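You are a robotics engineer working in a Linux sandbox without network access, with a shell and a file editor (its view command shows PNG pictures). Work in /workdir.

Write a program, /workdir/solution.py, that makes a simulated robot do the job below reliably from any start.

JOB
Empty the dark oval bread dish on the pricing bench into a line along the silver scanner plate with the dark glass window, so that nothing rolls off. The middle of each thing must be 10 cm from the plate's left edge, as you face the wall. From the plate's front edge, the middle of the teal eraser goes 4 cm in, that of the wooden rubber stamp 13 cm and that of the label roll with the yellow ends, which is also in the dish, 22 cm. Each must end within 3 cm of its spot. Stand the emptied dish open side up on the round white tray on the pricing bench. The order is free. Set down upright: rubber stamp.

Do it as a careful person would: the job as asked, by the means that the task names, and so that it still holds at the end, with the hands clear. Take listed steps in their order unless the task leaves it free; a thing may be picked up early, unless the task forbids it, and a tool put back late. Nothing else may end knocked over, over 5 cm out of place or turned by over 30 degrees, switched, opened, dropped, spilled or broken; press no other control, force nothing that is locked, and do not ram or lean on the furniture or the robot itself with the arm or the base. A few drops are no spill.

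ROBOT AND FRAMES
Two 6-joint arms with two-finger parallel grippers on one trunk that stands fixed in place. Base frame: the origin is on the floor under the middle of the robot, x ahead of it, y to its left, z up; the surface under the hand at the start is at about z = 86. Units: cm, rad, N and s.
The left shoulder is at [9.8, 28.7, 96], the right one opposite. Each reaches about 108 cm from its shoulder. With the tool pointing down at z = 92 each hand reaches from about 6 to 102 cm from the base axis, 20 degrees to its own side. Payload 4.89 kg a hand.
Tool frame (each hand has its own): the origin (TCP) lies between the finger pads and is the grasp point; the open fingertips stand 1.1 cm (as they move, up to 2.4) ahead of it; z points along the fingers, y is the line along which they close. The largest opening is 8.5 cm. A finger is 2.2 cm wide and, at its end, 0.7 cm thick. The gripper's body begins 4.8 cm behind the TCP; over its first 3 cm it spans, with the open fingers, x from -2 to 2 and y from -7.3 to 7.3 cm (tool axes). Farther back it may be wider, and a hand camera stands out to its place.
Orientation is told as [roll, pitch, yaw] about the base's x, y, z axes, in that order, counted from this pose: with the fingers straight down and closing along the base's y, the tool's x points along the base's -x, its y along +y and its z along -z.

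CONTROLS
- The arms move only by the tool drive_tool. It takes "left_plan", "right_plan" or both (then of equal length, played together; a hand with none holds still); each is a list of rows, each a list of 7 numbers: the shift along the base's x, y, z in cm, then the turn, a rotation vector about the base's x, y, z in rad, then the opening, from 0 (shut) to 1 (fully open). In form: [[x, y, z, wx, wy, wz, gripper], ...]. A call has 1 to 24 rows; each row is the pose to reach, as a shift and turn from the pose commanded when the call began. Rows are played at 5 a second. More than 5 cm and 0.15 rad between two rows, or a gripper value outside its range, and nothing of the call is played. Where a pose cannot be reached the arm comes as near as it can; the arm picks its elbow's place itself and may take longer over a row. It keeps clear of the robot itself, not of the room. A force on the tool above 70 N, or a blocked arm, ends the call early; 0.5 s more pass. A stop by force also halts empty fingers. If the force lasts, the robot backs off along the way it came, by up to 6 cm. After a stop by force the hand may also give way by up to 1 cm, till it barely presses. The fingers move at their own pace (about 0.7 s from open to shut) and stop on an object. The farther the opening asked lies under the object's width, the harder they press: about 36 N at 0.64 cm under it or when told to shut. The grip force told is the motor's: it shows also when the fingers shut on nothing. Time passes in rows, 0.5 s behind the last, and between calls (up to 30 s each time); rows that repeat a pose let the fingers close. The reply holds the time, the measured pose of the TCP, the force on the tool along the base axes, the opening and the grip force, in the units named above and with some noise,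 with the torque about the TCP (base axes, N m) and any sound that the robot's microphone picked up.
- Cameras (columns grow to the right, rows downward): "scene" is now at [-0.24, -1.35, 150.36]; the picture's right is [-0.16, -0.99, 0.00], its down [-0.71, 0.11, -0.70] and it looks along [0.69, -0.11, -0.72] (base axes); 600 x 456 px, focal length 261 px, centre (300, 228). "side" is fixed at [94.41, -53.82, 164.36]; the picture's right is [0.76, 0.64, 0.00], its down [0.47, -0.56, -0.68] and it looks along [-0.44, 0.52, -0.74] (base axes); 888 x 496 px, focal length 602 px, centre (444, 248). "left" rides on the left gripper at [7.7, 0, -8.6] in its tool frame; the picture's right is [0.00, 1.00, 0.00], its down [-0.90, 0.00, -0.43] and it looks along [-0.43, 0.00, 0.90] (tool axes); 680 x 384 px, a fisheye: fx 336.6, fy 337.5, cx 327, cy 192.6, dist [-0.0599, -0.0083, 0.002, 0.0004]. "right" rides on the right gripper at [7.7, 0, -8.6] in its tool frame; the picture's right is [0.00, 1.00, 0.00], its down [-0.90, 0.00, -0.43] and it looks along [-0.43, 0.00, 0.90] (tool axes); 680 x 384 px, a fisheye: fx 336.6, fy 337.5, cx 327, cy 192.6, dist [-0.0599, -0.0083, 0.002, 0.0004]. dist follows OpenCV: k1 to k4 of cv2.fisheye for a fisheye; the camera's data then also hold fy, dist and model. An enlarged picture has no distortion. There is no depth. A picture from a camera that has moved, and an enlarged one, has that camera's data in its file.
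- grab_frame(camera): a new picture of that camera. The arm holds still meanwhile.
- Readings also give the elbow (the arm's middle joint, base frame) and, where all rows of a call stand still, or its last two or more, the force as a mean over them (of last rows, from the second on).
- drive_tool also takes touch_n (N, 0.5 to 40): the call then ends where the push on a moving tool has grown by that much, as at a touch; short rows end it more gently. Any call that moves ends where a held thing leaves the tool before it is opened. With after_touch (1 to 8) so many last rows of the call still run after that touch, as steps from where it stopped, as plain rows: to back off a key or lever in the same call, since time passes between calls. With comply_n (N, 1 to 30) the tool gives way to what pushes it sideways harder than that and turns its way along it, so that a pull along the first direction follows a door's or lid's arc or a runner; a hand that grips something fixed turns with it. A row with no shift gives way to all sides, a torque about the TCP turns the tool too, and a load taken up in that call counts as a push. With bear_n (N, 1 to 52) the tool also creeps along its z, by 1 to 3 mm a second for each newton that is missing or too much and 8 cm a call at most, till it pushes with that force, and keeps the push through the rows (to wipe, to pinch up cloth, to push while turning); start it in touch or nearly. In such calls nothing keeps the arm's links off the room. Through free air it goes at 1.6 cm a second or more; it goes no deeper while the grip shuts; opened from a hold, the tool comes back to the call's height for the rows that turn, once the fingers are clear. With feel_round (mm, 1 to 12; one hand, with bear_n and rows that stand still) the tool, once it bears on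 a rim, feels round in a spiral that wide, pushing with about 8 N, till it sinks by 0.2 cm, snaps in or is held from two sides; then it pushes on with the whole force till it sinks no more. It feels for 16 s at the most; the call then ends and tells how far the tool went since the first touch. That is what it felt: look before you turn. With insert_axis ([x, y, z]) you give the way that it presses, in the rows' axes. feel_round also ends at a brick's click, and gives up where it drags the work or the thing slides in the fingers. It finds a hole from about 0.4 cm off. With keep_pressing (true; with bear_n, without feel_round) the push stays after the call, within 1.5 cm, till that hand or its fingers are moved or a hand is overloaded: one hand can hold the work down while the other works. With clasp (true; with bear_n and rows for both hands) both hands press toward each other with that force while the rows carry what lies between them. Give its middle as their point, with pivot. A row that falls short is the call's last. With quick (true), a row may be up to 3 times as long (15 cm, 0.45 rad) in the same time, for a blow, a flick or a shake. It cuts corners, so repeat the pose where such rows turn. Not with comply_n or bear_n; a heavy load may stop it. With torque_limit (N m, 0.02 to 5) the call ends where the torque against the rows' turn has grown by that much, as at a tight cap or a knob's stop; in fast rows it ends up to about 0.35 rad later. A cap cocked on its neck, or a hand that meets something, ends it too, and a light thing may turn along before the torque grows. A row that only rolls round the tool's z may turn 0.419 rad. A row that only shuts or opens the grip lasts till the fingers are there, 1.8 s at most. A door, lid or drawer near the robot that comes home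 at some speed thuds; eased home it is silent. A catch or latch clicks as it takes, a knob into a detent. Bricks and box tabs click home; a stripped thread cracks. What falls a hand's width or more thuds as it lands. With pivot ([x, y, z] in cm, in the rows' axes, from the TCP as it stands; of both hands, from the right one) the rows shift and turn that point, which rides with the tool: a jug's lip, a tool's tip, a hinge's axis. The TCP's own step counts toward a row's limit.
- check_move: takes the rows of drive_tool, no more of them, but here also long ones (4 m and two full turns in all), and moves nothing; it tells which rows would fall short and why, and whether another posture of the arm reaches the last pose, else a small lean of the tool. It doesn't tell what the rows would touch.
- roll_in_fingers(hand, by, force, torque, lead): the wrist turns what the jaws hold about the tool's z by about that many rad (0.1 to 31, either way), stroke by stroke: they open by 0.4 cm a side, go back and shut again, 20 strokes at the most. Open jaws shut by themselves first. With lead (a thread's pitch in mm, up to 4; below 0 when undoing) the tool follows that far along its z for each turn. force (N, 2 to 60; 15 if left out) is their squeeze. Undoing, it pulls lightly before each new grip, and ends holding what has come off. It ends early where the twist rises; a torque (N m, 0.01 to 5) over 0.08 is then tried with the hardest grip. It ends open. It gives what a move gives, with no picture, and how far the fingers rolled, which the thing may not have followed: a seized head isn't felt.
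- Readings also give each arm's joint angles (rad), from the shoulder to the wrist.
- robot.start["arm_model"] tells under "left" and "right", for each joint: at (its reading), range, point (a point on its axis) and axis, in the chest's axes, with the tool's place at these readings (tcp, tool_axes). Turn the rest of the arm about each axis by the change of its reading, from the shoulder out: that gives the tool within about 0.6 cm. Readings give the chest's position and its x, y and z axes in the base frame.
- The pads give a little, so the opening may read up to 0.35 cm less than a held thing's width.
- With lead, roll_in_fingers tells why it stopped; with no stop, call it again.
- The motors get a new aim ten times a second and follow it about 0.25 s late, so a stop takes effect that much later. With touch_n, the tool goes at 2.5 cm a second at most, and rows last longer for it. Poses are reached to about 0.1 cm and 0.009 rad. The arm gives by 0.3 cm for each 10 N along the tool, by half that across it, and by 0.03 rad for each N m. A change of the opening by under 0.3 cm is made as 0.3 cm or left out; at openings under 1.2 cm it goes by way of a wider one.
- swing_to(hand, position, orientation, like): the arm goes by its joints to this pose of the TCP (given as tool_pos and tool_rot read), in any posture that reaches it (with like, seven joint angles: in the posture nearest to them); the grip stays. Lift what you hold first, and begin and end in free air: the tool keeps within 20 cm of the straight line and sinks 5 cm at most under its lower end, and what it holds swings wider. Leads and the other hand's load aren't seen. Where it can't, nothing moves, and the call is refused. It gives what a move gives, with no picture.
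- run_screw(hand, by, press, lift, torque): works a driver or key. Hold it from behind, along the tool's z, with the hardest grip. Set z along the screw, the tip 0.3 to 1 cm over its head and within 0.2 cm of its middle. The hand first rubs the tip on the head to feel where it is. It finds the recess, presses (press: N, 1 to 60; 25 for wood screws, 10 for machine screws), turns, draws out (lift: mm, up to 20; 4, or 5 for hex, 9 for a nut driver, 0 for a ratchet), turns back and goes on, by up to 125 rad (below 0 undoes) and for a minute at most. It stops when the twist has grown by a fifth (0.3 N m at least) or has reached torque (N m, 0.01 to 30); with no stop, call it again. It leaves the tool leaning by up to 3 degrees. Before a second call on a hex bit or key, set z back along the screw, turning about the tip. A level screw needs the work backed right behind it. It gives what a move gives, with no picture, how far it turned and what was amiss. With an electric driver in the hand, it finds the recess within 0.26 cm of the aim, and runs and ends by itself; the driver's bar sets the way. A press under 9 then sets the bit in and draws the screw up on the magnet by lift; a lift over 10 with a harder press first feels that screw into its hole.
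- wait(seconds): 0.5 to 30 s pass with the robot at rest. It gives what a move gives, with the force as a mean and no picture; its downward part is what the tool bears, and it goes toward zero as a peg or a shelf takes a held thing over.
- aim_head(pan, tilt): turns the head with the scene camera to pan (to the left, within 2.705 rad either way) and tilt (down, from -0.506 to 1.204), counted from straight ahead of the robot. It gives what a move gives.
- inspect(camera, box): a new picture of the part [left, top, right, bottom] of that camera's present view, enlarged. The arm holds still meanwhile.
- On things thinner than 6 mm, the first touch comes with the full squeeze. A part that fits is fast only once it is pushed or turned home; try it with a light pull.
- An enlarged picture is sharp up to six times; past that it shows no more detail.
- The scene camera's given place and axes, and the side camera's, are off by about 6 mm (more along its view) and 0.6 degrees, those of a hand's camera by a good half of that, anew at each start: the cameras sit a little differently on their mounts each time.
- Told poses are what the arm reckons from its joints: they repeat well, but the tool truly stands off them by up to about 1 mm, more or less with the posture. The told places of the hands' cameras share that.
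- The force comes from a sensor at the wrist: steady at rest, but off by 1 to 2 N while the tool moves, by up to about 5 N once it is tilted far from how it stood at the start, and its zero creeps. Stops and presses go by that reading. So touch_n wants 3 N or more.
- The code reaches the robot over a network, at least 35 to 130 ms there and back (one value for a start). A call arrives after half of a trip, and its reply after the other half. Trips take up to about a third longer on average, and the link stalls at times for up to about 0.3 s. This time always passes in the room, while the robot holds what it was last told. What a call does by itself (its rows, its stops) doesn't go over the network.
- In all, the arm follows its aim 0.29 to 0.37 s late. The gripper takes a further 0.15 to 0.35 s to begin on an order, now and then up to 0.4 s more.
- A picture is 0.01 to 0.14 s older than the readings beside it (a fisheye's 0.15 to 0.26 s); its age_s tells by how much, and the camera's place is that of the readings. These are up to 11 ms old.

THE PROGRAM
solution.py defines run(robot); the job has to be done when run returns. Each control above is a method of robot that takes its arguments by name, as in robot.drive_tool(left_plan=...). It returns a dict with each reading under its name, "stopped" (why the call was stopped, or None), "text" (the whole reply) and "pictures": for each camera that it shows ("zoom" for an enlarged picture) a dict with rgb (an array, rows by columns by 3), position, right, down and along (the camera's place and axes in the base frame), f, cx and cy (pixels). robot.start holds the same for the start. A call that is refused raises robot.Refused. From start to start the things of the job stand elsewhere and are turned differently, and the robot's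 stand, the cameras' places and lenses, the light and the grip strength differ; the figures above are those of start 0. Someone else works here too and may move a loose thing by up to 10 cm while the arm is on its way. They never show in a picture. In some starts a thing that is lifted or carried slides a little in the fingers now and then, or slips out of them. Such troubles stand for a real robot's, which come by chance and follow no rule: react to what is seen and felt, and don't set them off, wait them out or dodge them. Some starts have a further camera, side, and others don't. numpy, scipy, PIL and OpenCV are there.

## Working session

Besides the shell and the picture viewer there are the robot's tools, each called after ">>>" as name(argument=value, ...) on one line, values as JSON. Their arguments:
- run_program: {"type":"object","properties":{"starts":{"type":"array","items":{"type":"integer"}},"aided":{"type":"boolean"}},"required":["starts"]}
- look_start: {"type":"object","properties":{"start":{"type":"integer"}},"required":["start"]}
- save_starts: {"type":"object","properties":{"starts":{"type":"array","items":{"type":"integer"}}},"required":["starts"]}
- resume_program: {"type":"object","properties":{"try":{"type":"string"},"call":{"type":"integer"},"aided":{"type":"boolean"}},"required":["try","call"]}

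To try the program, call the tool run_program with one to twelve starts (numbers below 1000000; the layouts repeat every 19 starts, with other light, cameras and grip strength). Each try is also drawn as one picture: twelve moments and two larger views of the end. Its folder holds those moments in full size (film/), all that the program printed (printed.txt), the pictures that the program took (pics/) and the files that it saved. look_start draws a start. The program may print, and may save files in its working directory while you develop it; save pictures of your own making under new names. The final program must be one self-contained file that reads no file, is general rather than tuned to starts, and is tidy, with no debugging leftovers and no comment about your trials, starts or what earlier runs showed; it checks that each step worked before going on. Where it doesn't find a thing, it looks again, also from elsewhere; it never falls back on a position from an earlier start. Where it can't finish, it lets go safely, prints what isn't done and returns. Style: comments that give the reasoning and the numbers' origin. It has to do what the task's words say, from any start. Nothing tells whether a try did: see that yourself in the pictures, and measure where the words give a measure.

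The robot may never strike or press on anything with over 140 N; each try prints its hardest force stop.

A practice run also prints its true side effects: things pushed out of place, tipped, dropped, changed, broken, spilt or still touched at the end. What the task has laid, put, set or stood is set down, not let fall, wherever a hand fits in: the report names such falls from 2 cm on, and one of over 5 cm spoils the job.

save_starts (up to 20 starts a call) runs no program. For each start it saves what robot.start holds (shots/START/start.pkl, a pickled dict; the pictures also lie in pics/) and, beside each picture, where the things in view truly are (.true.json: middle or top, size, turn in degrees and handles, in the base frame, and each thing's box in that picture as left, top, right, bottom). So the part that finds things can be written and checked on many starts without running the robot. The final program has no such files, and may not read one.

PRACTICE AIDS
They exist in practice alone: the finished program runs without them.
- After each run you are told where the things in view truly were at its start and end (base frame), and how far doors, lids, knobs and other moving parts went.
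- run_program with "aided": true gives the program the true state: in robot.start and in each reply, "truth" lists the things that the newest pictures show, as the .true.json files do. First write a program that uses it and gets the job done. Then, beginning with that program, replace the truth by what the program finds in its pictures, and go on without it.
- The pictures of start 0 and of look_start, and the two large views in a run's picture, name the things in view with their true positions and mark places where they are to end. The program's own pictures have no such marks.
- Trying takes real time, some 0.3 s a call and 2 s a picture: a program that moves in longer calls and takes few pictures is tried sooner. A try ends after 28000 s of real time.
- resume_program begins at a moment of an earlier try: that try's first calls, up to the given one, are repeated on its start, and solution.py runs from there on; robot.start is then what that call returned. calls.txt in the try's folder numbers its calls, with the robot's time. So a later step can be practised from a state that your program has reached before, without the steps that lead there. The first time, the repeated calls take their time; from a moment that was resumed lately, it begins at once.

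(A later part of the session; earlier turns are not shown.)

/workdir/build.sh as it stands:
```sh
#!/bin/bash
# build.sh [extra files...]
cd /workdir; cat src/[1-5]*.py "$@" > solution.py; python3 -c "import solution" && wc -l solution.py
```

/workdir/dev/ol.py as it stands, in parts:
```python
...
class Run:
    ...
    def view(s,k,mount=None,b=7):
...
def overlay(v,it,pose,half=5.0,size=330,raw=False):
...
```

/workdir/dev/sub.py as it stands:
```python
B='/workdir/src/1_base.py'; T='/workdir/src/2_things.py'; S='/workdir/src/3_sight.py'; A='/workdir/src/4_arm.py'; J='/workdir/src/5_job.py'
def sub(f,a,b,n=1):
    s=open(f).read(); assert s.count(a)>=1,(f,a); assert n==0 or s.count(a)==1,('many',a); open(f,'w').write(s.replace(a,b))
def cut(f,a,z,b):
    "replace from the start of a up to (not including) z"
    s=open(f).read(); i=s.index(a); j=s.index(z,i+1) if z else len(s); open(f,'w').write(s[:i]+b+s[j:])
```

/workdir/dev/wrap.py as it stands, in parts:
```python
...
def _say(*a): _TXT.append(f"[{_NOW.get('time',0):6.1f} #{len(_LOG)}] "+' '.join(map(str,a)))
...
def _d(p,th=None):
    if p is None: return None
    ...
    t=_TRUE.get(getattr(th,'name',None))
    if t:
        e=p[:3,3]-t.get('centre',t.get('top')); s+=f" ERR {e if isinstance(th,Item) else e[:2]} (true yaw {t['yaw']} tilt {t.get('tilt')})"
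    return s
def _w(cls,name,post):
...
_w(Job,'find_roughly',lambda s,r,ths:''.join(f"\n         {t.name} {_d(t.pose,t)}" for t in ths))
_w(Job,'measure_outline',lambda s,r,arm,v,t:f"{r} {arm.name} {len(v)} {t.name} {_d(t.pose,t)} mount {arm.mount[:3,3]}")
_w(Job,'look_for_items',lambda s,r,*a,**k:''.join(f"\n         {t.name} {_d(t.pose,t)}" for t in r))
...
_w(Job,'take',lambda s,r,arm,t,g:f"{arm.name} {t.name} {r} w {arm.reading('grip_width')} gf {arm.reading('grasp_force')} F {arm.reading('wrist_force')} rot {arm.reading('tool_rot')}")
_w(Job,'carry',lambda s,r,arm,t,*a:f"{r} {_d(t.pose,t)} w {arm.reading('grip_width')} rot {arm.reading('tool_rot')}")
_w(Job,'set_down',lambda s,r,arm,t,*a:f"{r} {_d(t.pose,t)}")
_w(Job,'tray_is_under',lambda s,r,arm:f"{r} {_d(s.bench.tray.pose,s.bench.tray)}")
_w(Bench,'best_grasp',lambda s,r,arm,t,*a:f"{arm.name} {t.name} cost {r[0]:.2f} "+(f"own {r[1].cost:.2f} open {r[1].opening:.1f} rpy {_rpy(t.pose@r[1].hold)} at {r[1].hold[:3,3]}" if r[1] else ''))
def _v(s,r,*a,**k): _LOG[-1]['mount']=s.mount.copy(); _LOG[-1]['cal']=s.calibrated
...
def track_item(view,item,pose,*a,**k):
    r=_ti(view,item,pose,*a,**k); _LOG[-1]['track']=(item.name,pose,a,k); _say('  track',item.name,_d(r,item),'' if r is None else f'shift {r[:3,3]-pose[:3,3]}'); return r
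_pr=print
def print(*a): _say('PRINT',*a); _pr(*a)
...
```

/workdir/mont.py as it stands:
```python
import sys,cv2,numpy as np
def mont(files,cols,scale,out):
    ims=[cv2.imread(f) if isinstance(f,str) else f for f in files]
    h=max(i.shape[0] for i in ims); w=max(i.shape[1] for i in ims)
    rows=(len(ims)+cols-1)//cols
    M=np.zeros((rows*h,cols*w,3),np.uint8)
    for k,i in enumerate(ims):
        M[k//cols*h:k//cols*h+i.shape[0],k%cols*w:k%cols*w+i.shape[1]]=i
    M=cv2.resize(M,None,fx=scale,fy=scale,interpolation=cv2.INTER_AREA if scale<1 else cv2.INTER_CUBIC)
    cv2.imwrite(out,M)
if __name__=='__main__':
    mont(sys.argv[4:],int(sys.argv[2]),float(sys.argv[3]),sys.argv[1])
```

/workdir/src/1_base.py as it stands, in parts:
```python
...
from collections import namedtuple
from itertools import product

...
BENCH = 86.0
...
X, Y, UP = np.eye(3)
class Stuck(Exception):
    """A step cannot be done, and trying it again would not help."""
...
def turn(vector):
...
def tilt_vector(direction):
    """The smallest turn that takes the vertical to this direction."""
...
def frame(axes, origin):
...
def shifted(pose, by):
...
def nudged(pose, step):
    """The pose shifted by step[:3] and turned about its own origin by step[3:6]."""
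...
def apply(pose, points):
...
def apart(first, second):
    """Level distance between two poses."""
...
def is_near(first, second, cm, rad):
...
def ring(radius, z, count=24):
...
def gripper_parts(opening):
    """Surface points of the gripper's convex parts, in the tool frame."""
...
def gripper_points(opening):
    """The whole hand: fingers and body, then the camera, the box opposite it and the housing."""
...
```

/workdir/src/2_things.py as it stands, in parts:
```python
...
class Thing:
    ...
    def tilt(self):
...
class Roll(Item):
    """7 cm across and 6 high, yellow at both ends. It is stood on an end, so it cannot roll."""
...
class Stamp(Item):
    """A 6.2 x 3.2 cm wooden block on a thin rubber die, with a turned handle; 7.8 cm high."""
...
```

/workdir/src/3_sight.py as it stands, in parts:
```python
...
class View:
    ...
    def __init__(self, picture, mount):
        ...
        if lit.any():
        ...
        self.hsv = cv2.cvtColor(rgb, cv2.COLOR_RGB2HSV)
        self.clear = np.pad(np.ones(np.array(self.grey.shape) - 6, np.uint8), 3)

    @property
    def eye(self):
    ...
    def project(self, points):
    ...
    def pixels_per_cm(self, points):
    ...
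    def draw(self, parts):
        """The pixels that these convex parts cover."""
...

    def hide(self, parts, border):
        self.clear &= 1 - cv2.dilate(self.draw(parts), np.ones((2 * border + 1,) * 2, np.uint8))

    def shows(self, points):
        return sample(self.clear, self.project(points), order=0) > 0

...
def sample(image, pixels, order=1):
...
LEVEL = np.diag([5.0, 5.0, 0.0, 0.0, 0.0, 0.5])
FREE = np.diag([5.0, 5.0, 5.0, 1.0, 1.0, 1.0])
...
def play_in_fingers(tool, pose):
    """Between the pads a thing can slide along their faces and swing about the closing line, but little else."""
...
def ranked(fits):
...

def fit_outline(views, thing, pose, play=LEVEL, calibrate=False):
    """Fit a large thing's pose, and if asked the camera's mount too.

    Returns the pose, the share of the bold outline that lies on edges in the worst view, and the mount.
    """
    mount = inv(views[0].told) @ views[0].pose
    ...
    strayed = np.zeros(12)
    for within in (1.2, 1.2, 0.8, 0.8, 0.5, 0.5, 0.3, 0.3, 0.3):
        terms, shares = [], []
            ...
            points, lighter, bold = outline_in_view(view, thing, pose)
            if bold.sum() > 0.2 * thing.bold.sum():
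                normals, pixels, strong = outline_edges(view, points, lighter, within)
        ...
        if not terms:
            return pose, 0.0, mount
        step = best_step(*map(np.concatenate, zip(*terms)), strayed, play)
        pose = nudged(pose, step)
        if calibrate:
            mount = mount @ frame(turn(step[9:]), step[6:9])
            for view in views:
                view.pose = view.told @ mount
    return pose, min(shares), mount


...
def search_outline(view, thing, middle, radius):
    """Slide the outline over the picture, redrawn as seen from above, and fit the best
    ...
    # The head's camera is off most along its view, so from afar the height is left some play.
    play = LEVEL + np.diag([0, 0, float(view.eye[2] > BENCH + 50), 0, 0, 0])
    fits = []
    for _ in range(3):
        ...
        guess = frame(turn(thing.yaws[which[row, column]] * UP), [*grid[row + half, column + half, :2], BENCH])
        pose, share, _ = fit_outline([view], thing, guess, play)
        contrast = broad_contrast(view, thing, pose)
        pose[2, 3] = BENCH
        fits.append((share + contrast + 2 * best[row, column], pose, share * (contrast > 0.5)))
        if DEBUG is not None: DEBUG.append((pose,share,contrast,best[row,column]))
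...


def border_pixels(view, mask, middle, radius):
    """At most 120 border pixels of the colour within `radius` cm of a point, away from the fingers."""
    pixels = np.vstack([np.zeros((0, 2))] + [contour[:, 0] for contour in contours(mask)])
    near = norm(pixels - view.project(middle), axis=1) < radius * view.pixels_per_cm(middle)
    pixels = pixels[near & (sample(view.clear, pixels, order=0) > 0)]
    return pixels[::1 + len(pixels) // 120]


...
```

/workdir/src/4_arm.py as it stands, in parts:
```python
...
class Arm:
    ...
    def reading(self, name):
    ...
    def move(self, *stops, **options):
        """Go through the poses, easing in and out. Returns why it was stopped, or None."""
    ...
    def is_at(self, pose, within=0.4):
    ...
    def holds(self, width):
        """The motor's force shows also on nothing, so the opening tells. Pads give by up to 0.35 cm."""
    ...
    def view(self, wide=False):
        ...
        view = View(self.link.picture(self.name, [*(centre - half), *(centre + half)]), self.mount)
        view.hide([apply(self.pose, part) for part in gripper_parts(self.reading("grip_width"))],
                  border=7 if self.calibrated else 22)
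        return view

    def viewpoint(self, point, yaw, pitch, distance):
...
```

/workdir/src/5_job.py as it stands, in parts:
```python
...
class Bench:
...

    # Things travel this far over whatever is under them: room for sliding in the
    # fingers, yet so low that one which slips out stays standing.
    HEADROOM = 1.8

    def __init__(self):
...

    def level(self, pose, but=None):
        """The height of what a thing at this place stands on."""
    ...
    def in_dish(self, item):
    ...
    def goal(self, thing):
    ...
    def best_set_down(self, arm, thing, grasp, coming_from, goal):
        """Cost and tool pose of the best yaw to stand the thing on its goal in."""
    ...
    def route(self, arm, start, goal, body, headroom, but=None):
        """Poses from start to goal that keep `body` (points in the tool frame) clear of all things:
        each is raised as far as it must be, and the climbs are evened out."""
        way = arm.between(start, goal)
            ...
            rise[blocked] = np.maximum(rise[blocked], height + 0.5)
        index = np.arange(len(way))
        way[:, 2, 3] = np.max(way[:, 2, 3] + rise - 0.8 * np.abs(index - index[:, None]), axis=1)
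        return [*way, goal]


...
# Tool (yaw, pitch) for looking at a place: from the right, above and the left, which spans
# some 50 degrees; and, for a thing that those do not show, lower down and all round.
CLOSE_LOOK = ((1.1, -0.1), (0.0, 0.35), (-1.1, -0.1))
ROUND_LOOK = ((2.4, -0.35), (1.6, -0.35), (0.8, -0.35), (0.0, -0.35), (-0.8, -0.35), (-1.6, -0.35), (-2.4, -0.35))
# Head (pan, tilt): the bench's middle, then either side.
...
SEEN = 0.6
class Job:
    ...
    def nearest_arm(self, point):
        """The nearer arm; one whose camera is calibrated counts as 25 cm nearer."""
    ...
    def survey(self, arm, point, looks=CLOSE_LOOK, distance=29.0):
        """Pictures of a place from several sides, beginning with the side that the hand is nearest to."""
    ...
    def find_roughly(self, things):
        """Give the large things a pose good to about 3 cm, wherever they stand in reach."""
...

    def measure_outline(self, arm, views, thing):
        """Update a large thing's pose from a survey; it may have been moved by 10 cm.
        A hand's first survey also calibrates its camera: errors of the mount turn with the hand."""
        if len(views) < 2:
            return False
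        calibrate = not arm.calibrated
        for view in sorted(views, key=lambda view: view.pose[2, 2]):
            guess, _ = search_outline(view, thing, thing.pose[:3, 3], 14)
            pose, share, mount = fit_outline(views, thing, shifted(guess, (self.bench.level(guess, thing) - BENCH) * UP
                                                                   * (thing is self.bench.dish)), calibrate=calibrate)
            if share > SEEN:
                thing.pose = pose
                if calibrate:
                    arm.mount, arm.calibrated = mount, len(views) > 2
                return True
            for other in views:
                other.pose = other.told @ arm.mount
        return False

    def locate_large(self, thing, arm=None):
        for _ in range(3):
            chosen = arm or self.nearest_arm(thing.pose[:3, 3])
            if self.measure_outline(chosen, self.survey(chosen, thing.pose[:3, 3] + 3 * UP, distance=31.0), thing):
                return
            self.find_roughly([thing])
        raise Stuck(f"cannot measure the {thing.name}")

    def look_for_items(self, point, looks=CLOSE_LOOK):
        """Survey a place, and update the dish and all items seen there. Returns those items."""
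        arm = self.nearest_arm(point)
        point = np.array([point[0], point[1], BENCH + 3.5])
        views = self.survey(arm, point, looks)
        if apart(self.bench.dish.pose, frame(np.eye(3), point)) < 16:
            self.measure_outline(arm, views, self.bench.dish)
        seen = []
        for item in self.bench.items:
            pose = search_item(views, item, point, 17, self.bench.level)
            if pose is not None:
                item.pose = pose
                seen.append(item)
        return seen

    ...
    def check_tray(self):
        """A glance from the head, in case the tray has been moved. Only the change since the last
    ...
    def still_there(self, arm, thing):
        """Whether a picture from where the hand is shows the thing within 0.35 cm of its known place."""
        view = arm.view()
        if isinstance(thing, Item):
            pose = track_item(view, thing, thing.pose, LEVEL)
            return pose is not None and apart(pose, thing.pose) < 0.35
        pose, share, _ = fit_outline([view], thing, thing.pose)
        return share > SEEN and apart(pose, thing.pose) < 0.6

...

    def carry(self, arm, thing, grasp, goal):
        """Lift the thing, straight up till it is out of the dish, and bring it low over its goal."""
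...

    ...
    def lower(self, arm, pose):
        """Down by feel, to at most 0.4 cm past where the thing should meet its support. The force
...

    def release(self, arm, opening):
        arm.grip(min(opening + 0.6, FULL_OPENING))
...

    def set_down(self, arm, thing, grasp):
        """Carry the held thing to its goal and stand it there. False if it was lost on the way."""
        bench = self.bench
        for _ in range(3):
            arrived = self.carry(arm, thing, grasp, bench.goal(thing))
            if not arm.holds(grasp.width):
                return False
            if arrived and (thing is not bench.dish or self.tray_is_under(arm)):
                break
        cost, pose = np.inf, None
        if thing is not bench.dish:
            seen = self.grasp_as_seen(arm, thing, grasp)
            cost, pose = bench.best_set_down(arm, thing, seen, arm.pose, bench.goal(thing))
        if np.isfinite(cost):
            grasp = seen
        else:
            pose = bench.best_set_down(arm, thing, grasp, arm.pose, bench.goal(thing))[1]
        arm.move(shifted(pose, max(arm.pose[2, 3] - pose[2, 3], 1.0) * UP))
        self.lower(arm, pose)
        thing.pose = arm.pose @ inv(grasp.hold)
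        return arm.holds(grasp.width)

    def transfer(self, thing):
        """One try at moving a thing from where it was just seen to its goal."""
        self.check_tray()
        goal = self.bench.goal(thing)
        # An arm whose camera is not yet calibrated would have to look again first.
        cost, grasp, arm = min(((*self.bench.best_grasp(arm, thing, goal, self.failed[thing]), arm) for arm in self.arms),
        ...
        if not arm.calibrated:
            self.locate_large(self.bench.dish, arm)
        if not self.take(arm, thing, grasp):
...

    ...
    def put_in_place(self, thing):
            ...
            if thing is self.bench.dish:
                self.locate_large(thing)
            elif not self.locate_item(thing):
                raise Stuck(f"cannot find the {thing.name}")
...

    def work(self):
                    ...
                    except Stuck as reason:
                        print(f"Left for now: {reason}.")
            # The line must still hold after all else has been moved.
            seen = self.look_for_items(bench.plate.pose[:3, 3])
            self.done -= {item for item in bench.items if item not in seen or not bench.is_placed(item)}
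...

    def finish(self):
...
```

View /workdir/v/a.png

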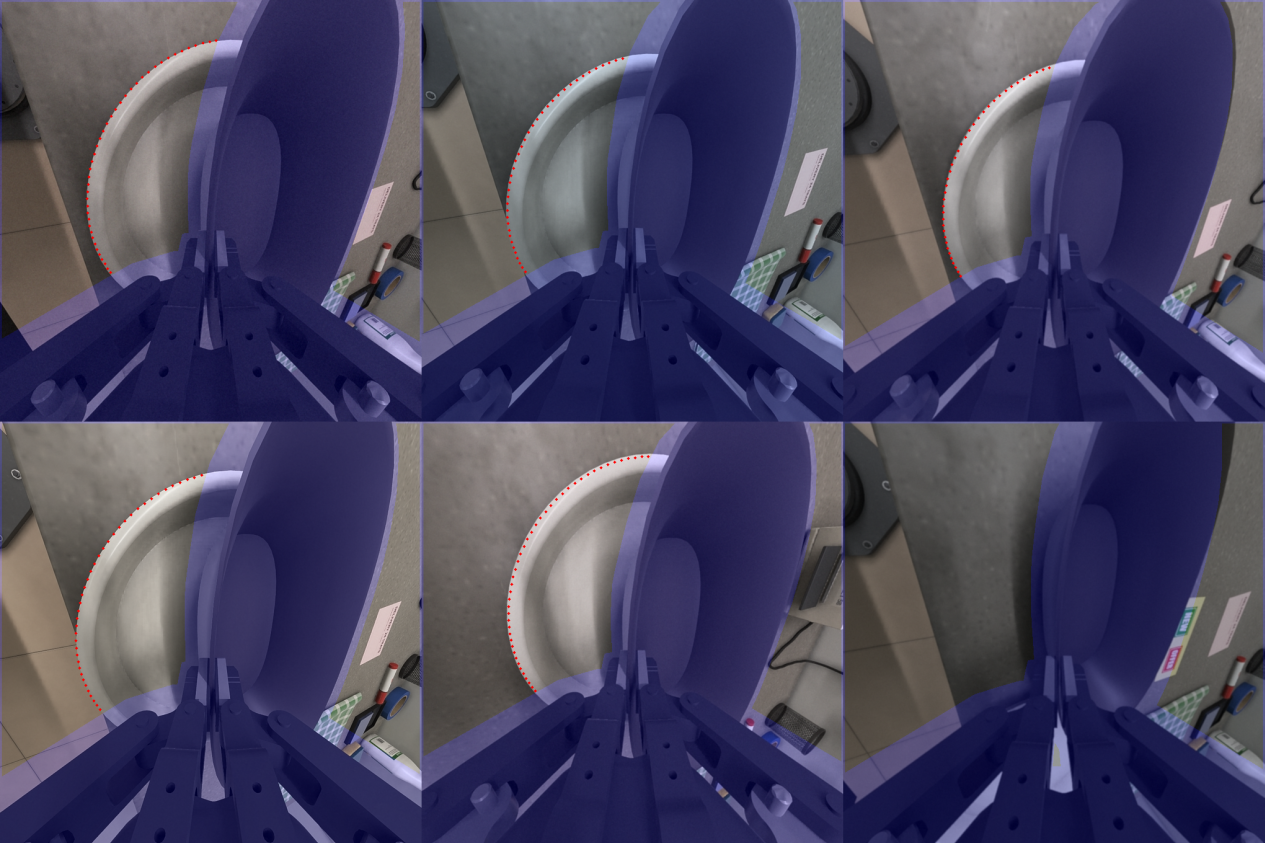

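```bash
cd /workdir && cat > dev/an.py <<'EOF'
# anomalies in dev logs
import sys,re,glob,numpy as np
for n in sys.argv[1:]:
  a=n.split('_')
  for d in sorted(glob.glob(f'/workdir/runs/{int(a[0]):03d}_start'+(a[1] if len(a)>1 else '*')),key=lambda d:int(d.split('start')[1])):
    print('==',d.split('/')[-1]); held=None; head=''; rel=0
    for l in open(d+'/log.txt'):
        l=l.rstrip(); show=False
        m=re.match(r'\[ *([\d.]+) #(\d+)\]',l)
        if m: head='#'+m[2]; k=int(m[2]); l=l[m.end():]
        l=re.sub(r' +',' ',l)
        if l.startswith(' take'):
            held=re.search(r'take \w+ (.*) (True|False)',l)[1]; rel=1e9; show='False' in l
        if l.startswith(' set_down'): rel=k+1; show='False' in l
        if 'TRUE' in l:
            show=not(held and held in l and k<=rel)
            if not show and k==rel:
                p,q=[np.array(eval(x)) for x in re.findall(r'\[.*?\]',l)[:2]]; show=np.linalg.norm(p-q)>.45
        if 'PRINT' in l and 'Done' not in l or 'Trace' in l or 'Error' in l or ' check' in l or ' False' in l or (l.startswith(' track') and 'None' in l) or 'sound' in l.lower(): show=True
        if l.startswith(' drive') and ('stopped' in l and ' 3.5 ' not in l or "['" in l): show=True
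        e=re.search(r'ERR \[(.*?)\]',l)
        if e:
            v=np.linalg.norm([float(x) for x in e[1].split()]); show|=v>(2.5 if k<6 else .45)
            t=re.search(r'tilt (\d+) ERR.*tilt (\d+)',l)
            if t and 'eraser' not in l: show|=abs(min(int(t[1]),180-int(t[1]))-min(int(t[2]),180-int(t[2])))>5
        if l.startswith(' best_grasp left') and (float(re.search(r'cost (\S+)',l)[1])>2.8): show=True
        if show: print('  ',head,l[:200].replace('the force on the tool changed by as much as was asked; the commanded pose now li',''))
EOF
python3 dev/an.py 8 | grep -v "tray\|bread dish"; grep -h "best_grasp left" runs/008_start{0,2,11}/log.txt | cut -c14-130
```

```text
== 008_start0
   #46  track rubber stamp [41.43 19.86 90.66] yaw 80 tilt 20 ERR [ 0.53 -0.14 0.16] (true yaw -98.0 tilt 19) shift [0.6 0. 0. ]
   #46  still_there rubber stamp False (0.1s)
   #46  take left rubber stamp False w 5.0 gf 0.1 F [-1.3, -0.1, 1.0] rot [-0.003, -0.339, -0.126] (0.1s)
   #46  PRINT The rubber stamp was not where it had been seen, or was not caught; looking again.
== 008_start2
   #96  carry True [ 43.11 -29.81 89.41] yaw 90 tilt 0 ERR [-0.29 -0.91] (true yaw -88.0 tilt 6) w 0.29 rot [0.458, -0.002, -1.572] (0.1s)
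   #101  set_down True [ 43.2 -29.77 88.15] yaw 90 tilt 0 ERR [-0.3 -0.77] (true yaw -88.0 tilt 4) (0.3s)
== 008_start3
   #24  carry True [88.96 14.95 90.95] yaw 150 tilt 0 ERR [-0.04 -0.05 0.55] (true yaw -90.0 tilt 1) w 6.76 rot [0.0, -0.199, -0.262] (0.1s)
   #48  carry True [80.01 15.04 91.86] yaw -90 tilt 0 ERR [ 0.51 -0.06 0.16] (true yaw -90.0 tilt 17) w 3.12 rot [0.007, -0.199, -0.004] (0.1s)
== 008_start9
== 008_start10
== 008_start11
== 008_start12
== 008_start14
   #96  carry True [ 47.51 -25.4 89.46] yaw 90 tilt 0 ERR [-0.79 -1.8 ] (true yaw -87.0 tilt 7) w 0.29 rot [0.458, 0.0, -1.569] (0.1s)
   #101  set_down True [ 47.44 -25.46 88.98] yaw 90 tilt 0 ERR [-0.96 -1.66] (true yaw -88.0 tilt 5) (0.3s)
best_grasp left label roll cost 1.71 own 1.12 open 7.9 rpy [ 0.19 -0.09  0.28] at [0.   0.   2.91] (0.6s)
best_grasp left rubber stamp cost 0.65 own 0.00 open 5.0 rpy [-0.01 -0.34 -0.13] at [0.   0.   3.01] (0.5s)
best_grasp left rubber stamp cost 0.65 own 0.00 open 5.0 rpy [-0.01 -0.34 -0.12] at [0.   0.   3.01] (0.5s)
best_grasp left eraser cost 0.76 own 0.60 open 7.8 rpy [-0.    0.   -0.07] at [-0.   -0.    1.43] (0.1s)
 best_grasp left bread dish cost 0.38 own 0.00 open 3.2 rpy [ 0.46  0.   -1.57] at [0.   6.13 5.79] (0.0s)
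best_grasp left label roll cost 1.80 own 1.12 open 7.9 rpy [ 0.17 -0.13  0.54] at [0.   0.   2.91] (0.8s)
best_grasp left rubber stamp cost 0.67 own 0.10 open 5.0 rpy [-0.   -0.54 -0.13] at [-0.   -0.15  2.99] (0.6s)
best_grasp left eraser cost 0.76 own 0.60 open 7.8 rpy [ 0.    0.   -0.07] at [-0.   -0.    1.43] (0.1s)
best_grasp left bread dish cost 0.38 own 0.00 open 3.2 rpy [ 0.46  0.   -1.56] at [0.   6.13 5.79] (0.0s)
best_grasp left label roll cost 2.13 own 1.29 open 7.9 rpy [ 0.21 -0.36 -0.18] at [-0.09  0.15  2.88] (1.0s)
best_grasp left rubber stamp cost 0.25 own 0.10 open 5.0 rpy [-0.   -0.2  -0.42] at [0.04 0.15 2.99] (0.8s)
best_grasp left eraser cost 0.77 own 0.60 open 7.8 rpy [-0.   -0.   -0.12] at [-0.   -0.    1.43] (0.1s)
best_grasp left bread dish cost 0.39 own 0.00 open 3.2 rpy [ 0.46  0.   -1.57] at [0.   6.13 5.79] (0.0s)
```

```bash
cd /workdir && grep -E '#(4[5-9]|5[0-3])\]' runs/008_start3/log.txt | sed 's/the force on the tool changed.*now li//' | cut -c1-200; cat > dev/t4.py <<'EOF'
import ol
from ol import *
ims=[]; S=Stamp(); Rl=Roll()
for n,k,it in (('8_0',46,S),('8_3',45,S),('8_3',49,S),('8_2',49,S),('8_3',21,Rl),('8_3',25,Rl),('8_11',21,Rl),('8_11',25,Rl)):
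    R=Run(n); v=R.view(k); ims.append(overlay(v,it,v.e['track'][1],6))
mont(ims,4,1,'v/a.png')
EOF
python3 dev/t4.py
```

```text
[  83.1 #45]   track rubber stamp [45.79 15.09 90.65] yaw -98 tilt 20 ERR [-0.01 -0.01  0.15] (true yaw -98.0 tilt 19) shift [0.03 0.01 0.  ]
[  83.1 #45] still_there rubber stamp True (0.1s)
[  86.5 #46]     drive left 5.0  [44.6, 15.23, 93.45] F [0.3, -0.9, 0.6] w 5.0 
[  88.8 #47] take left rubber stamp True w 3.12 gf 42.7 F [0.4, -0.7, 1.1] rot [0.0, -0.547, -0.141] (0.2s)
[  92.3 #48]       TRUE rubber stamp [45.8, 15.1, 90.5] -> [79.5, 15.1, 91.7] -90.0 17
[  92.3 #48] carry True [80.01 15.04 91.86] yaw -90 tilt 0 ERR [ 0.51 -0.06  0.16] (true yaw -90.0 tilt 17) w 3.12 rot [0.007, -0.199, -0.004] (0.1s)
[  92.3 #49]   track rubber stamp [79.28 15.09 91.81] yaw -90 tilt 14 ERR [-0.22 -0.01  0.11] (true yaw -90.0 tilt 17) shift [-0.73  0.05 -0.05]
[  94.3 #50]       TRUE rubber stamp [79.5, 15.1, 91.7] -> [80.2, 15.0, 91.8] -90.0 3
[  95.9 #51]       TRUE rubber stamp [80.2, 15.0, 91.8] -> [80.3, 15.0, 90.2] -90.0 3
[  95.9 #51]     drive left 3.5 stopped in row 4 (left hand):  [79.87, 14.97, 93.27] F [0.1, -0.8, 1.0] w 3.12 
[  95.9 #51] set_down True [80.03 15.   90.18] yaw -90 tilt 0 ERR [-0.27  0.   -0.02] (true yaw -90.0 tilt 3) (0.2s)
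```

View /workdir/v/a.png

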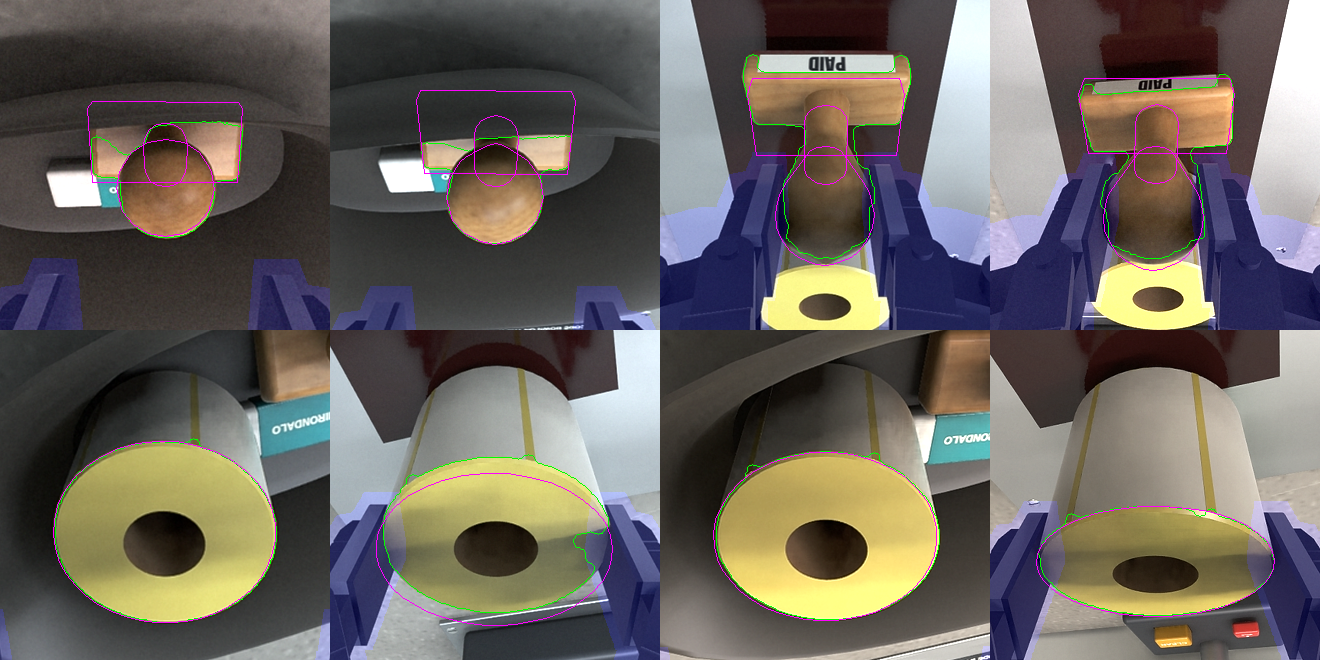

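```bash
cd /workdir && python3 - <<'EOF'
import sys; sys.path.insert(0,'dev')
from sub import *
sub(S,'''        self.clear = np.pad(np.ones(np.array(self.grey.shape) - 6, np.uint8), 3)
''','''        self.clear = np.pad(np.ones(np.array(self.grey.shape) - 6, np.uint8), 3)
        self.rim = np.zeros_like(self.clear)
''')
sub(S,'''    def shows(self''','''    def mark_rim(self, dish):
        """Where a colour ends along the dish's rim, that is no border of the thing itself."""
        rim = apply(dish.pose, dish.outline)
        for pixel, size in zip(self.project(rim), self.pixels_per_cm(rim)):
            cv2.circle(self.rim, np.rint(pixel).astype(int).tolist(), int(min(0.45 * size, 30)), 1, cv2.FILLED)

    def shows(self''')
sub(S,'away from the fingers."""','away from fingers and rim."""')
sub(S,'(sample(view.clear, pixels, order=0) > 0)]','(sample(view.clear & ~view.rim, pixels, order=0) > 0)]')
sub(S,'''    play = LEVEL + np.diag([0, 0, float(view.eye[2] > BENCH + 50), 0, 0, 0])
''','''    afar = view.eye[2] > BENCH + 50
    play = LEVEL + np.diag([0, 0, float(afar), 0, 0, 0])
''')
sub(S,'share * (contrast > 0.5)','share * (contrast > 0.5 or not afar)')
sub(S,'bold.sum() > 0.2 * thing','bold.sum() > 0.15 * thing')
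sub(J,'''    # Things travel this far over whatever is under them: room for sliding in the
    # fingers, yet so low that one which slips out stays standing.
    HEADROOM = 1.8
''','''    # Things travel this far over whatever is under them: 2 cm for sliding and swinging
    # in the fingers, and 1 cm for the corners that the lagging arm cuts.
    HEADROOM = 3.0
''')
sub(J,'''each is raised as far as it must be, and the climbs are evened out."""''','''each is raised as far as it or any within a row's length must be, and the climbs are evened out."""''')
sub(J,'''        index = np.arange(len(way))
        way[:, 2, 3] = np.max(way[:, 2, 3] + rise - 0.8 * np.abs(index - index[:, None]), axis=1)
''','''        index = np.arange(len(way))
        needed = np.where(rise > 0, way[:, 2, 3] + rise, 0) - 0.8 * np.maximum(np.abs(index - index[:, None]) - 4, 0)
        way[:, 2, 3] = np.maximum(way[:, 2, 3], needed.max(axis=1))
''')
cut(J,'    def measure_outline(','    def look_for_items(','''    def measure_outline(self, arm, views, thing):
        """Update a large thing's pose from a survey; it may have been moved by 10 cm.
        A hand's first survey also calibrates its camera: errors of the mount turn with the hand."""
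        if len(views) < 2:
            return False
        bench, fits = self.bench, []
        if thing is bench.tray:
            views = [view.without([apply(bench.dish.pose, bench.dish.skin)], border=8) for view in views]
        guesses = [thing.pose] + [search_outline(view, thing, thing.pose[:3, 3], 14)[0] for view in views]
        for guess in guesses:
            guess = nudged(guess, np.append(np.zeros(3), -tilt_vector(guess[:3, 2])))
            guess[2, 3] = bench.level(guess, but=thing) if thing is bench.dish else BENCH
            fits.append(fit_outline(views, thing, guess, calibrate=not arm.calibrated))
        if thing is bench.dish and ranked(fits)[0][0] < 0.85:
            # It may be perched on something, such as the tray's rim.
            for guess, lean in product(guesses, ring(0.2, 0.0, 4)):
                share, pose, mount = fit_outline(views, thing, nudged(guess, np.append(1.5 * UP, lean)), FREE, reach=2.5)
                fits.append((share - 0.1, pose, mount))
        share, pose, mount = ranked(fits)[0]
        if share > SEEN:
            thing.pose = pose
            arm.mount, arm.calibrated = mount, arm.calibrated or (len(views) > 2 and thing.tilt() < 0.01)
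        return share > SEEN

    def locate_large(self, *things, arm=None):
        """Measure large things closely; one that stands on another is seen in the same pictures."""
        middle = None
        for thing in things:
            for looks in (CLOSE_LOOK, CLOSE_LOOK, OTHER_LOOK):
                if middle is None or apart(thing.pose, middle) > 6:
                    middle, chosen = thing.pose, arm or self.nearest_arm(thing.pose[:3, 3])
                    views = self.survey(chosen, middle[:3, 3] + 3 * UP, looks, distance=31.0)
                if self.measure_outline(chosen, [view.remounted(chosen.mount) for view in views], thing):
                    break
                self.find_roughly([thing])
                middle = None
            else:
                raise Stuck(f"cannot measure the {thing.name}")

''')
sub(J,'''            self.measure_outline(arm, views, self.bench.dish)
        seen = []
''','''            self.measure_outline(arm, views, self.bench.dish)
        views = [view.remounted(arm.mount) for view in views]
        for view in views:
            view.mark_rim(self.bench.dish)
        seen = []
''')
sub(J,'''# some 50 degrees; and, for a thing that those do not show, lower down and all round.
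CLOSE_LOOK = ((1.1, -0.1), (0.0, 0.35), (-1.1, -0.1))
''','''# some 50 degrees; the same with other glare; and, for a hidden thing, lower down and all round.
CLOSE_LOOK = ((1.1, -0.1), (0.0, 0.35), (-1.1, -0.1))
OTHER_LOOK = ((1.5, 0.1), (0.0, 0.0), (-1.5, 0.1))
''')
# views are not changed in place any more
sub(S,'''    def hide(self, parts, border):
        self.clear &= 1 - cv2.dilate(self.draw(parts), np.ones((2 * border + 1,) * 2, np.uint8))
''','''    def without(self, parts, border):
        """This view, but for what these parts hide and so many pixels round it."""
        view = copy(self)
        view.clear = self.clear & ~cv2.dilate(self.draw(parts), np.ones((2 * border + 1,) * 2, np.uint8))
        return view

    def remounted(self, mount):
        view = copy(self)
        view.pose = self.told @ mount
        return view
''')
sub(B,'from itertools','from copy import copy\nfrom itertools')
sub(A,'''        view.hide([apply(self.pose, part) for part in gripper_parts(self.reading("grip_width"))],
                  border=7 if self.calibrated else 22)
        return view
''','''        return view.without([apply(self.pose, part) for part in gripper_parts(self.reading("grip_width"))],
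                            border=7 if self.calibrated else 22)
''')
sub(S,'''def fit_outline(views, thing, pose, play=LEVEL, calibrate=False):
    """Fit a large thing's pose, and if asked the camera's mount too.

    Returns the pose, the share of the bold outline that lies on edges in the worst view, and the mount.
''','''def fit_outline(views, thing, pose, play=LEVEL, calibrate=False, reach=1.2):
    """Fit a large thing's pose to edges within `reach` cm, and if asked the camera's mount too.

    Returns the share of the bold outline that lies on edges in the worst view, the pose, and the mount.
''')
sub(S,'for within in (1.2, 1.2, 0.8, 0.8, 0.5, 0.5, 0.3, 0.3, 0.3):','for within in (reach, *np.geomspace(reach, 0.3, 7), 0.3):')
sub(S,'return pose, 0.0, mount','return 0.0, pose, mount')
sub(S,'''        if calibrate:
            mount = mount @ frame(turn(step[9:]), step[6:9])
            for view in views:
                view.pose = view.told @ mount
    return pose, min(shares), mount
''','''        mount = mount @ frame(turn(step[9:]), step[6:9])
        views = [view.remounted(mount) for view in views]
    return min(shares), pose, mount
''')
sub(S,'pose, share, _ = fit_outline(','share, pose, _ = fit_outline(')
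sub(J,'''        if isinstance(thing, Item):
            pose = track_item''','''        if isinstance(thing, Item):
            view.mark_rim(self.bench.dish)
            pose = track_item''')
sub(J,'''        pose, share, _ = fit_outline([view], thing, thing.pose)
        return share''','''        if thing is self.bench.tray:
            view = view.without([apply(self.bench.dish.pose, self.bench.dish.skin)], border=15)
        share, pose, _ = fit_outline([view], thing, thing.pose)
        return share''')
sub(J,'''shows the thing within 0.35 cm of its known place."""
        view = arm.view()''','''shows the thing at its known place."""
        view = arm.view(wide=isinstance(thing, Outlined))''')
cut(J,'    def carry(','    def release(','''    def lift(self, arm, thing, grasp):
        """Straight up, till the thing hangs clear over the rim that it has to pass."""
        bench = self.bench
        vessel = bench.tray if thing is bench.dish else bench.dish if bench.in_dish(thing) else None
        foot = apply(arm.pose @ inv(grasp.hold), thing.skin)[:, 2].min()
        rim = foot if vessel is None else apply(vessel.pose, vessel.skin)[:, 2].max()
        arm.move(shifted(arm.pose, (rim - foot + bench.HEADROOM) * UP))

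    def carry(self, arm, thing, grasp):
        """Bring the lifted thing over its goal. False if the way was cut short."""
        bench = self.bench
        pose = bench.best_set_down(arm, thing, grasp, arm.pose, bench.goal(thing))[1]
        # The dish stays above the tray's rim, for the tray may have been moved meanwhile.
        over = shifted(pose, (bench.HEADROOM + (thing is bench.dish) * bench.tray.skin[:, 2].max()) * UP)
        body = np.vstack([gripper_points(grasp.width), apply(inv(grasp.hold), thing.skin)])
        # The route's last pose but one keeps its headroom; the rest is gone by feel.
        return not arm.move(*bench.route(arm, arm.pose, over, body, bench.HEADROOM, but=thing)[:-1])

    def grasp_as_seen(self, arm, thing, grasp):
        """The grasp as it is now, for the thing may have slid or swung between the pads; None if it is gone.
        One picture tells that only roughly, so changes under 0.5 cm and 0.12 rad, which do no harm, are ignored."""
        thing.pose = arm.pose @ inv(grasp.hold)
        if not arm.holds(grasp.width):
            return None
        play = play_in_fingers(arm.pose, thing.pose)
        if isinstance(thing, Item):
            pose = track_item(arm.view(), thing, thing.pose, play)
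        else:
            share, pose, _ = fit_outline([arm.view(wide=True)], thing, thing.pose, play, reach=2.0)
            pose = pose if share > SEEN else None
        if pose is None or is_near(pose, thing.pose, 0.5, 0.12):
            return grasp
        seen = grasp._replace(hold=inv(pose) @ arm.pose)
        cost = self.bench.best_set_down(arm, thing, seen, arm.pose, self.bench.goal(thing))[0]
        return seen if np.isfinite(cost) else grasp

    def lower(self, arm, pose):
        """Down by feel, to at most 0.6 cm past where the thing should meet its support. The force
        reading wanders while the tool moves, so a stop that comes early is tried again, a little harder."""
        for touch in (3.5, 4.5, 6.0):
            if not arm.move(shifted(pose, -0.6 * UP), touch_n=touch) or arm.pose[2, 3] < pose[2, 3] + 0.6:
                break

''')
cut(J,'    def set_down(','    def transfer(','''    def set_down(self, arm, thing, grasp):
        """Lift the held thing, carry it to its goal and stand it there. False if it was lost on the way."""
        bench = self.bench
        self.lift(arm, thing, grasp)
        lifted, there = arm.pose, False
        for tries_left in (3, 2, 1, 0):
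            grasp = self.grasp_as_seen(arm, thing, grasp)
            if grasp is None:
                return False
            if there and thing is bench.dish and tries_left and not self.still_there(arm, bench.tray):
                # The dish hides most of the tray, so it is taken aside for the head to look.
                arm.move(lifted)
                self.check_tray()
            elif there or not tries_left:
                break
            there = self.carry(arm, thing, grasp)
        if not there:
            raise Stuck(f"the way of the {thing.name} is blocked")
        pose = bench.best_set_down(arm, thing, grasp, arm.pose, bench.goal(thing))[1]
        over = shifted(pose, max(arm.pose[2, 3] - pose[2, 3], 1.0) * UP)
        if not arm.is_at(over):
            arm.move(over)
        self.lower(arm, pose)
        thing.pose = arm.pose @ inv(grasp.hold)
        return arm.holds(grasp.width)

''')
sub(J,'self.locate_large(self.bench.dish, arm)','self.locate_large(self.bench.dish, arm=arm)')
sub(J,'''                self.locate_large(thing)
''','''                self.locate_large(thing, self.bench.tray)
                self.glance_error = None
''')
sub(J,'''                        print(f"Left for now: {reason}.")
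''','''                        print(f"Left for now: {reason}.")
                        self.finish()
''')
W='dev/wrap.py'
cut(W,"_w(Job,'carry'","_w(Job,'set_down'",'''_w(Job,'grasp_as_seen',lambda s,r,arm,t,g:f"{t.name} "+('False' if r is None else f"{'same' if r is g else 'NEW'} {_d(arm.pose@inv(r.hold),t)}")+f" w {arm.reading('grip_width')} rot {arm.reading('tool_rot')}")
''')
cut(W,"_w(Job,'tray_is_under'","_w(Bench,","")
sub(W,"_pr=print",'''_fo=fit_outline
def fit_outline(views,th,pose,*a,**k):
    r=_fo(views,th,pose,*a,**k); import sys as _s
    if _s._getframe(1).f_code.co_name in('still_there','grasp_as_seen'): _say('  outline',th.name,f'{r[0]:.2f}',_d(r[1],th))
    elif len(views)>1: _SH.append(r[0])
    return r
_SH=[]
def _sh(): m=max(_SH+[0]); n=len(_SH); _SH.clear(); return f'share {m:.2f}/{n}'
_pr=print''')
sub(W,'mount {arm.mount[:3,3]}"','mount {arm.mount[:3,3]} {_sh()}"')
sub(W,"e=p[:3,3]-t.get('centre',t.get('top')); s+=f\" ERR {e if isinstance(th,Item) else e[:2]}","e=p[:3,3]+3.4*p[:3,2]*isinstance(th,Dish)-t.get('centre',t.get('top')); s+=f\" ERR {e if isinstance(th,(Item,Dish)) else e[:2]}")
sub('dev/ol.py','v.hide(','v=v.without(')
sub('dev/an.py',"        if show:","        if 'NEW' in l: show=True\n        sh=re.search(r'(?:share|outline \\D+) ([\\d.]+)',l)\n        if sh and float(sh[1])<.8: show=True\n        if show:")
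EOF
./build.sh dev/wrap.py
```

```text
1506 solution.py
```

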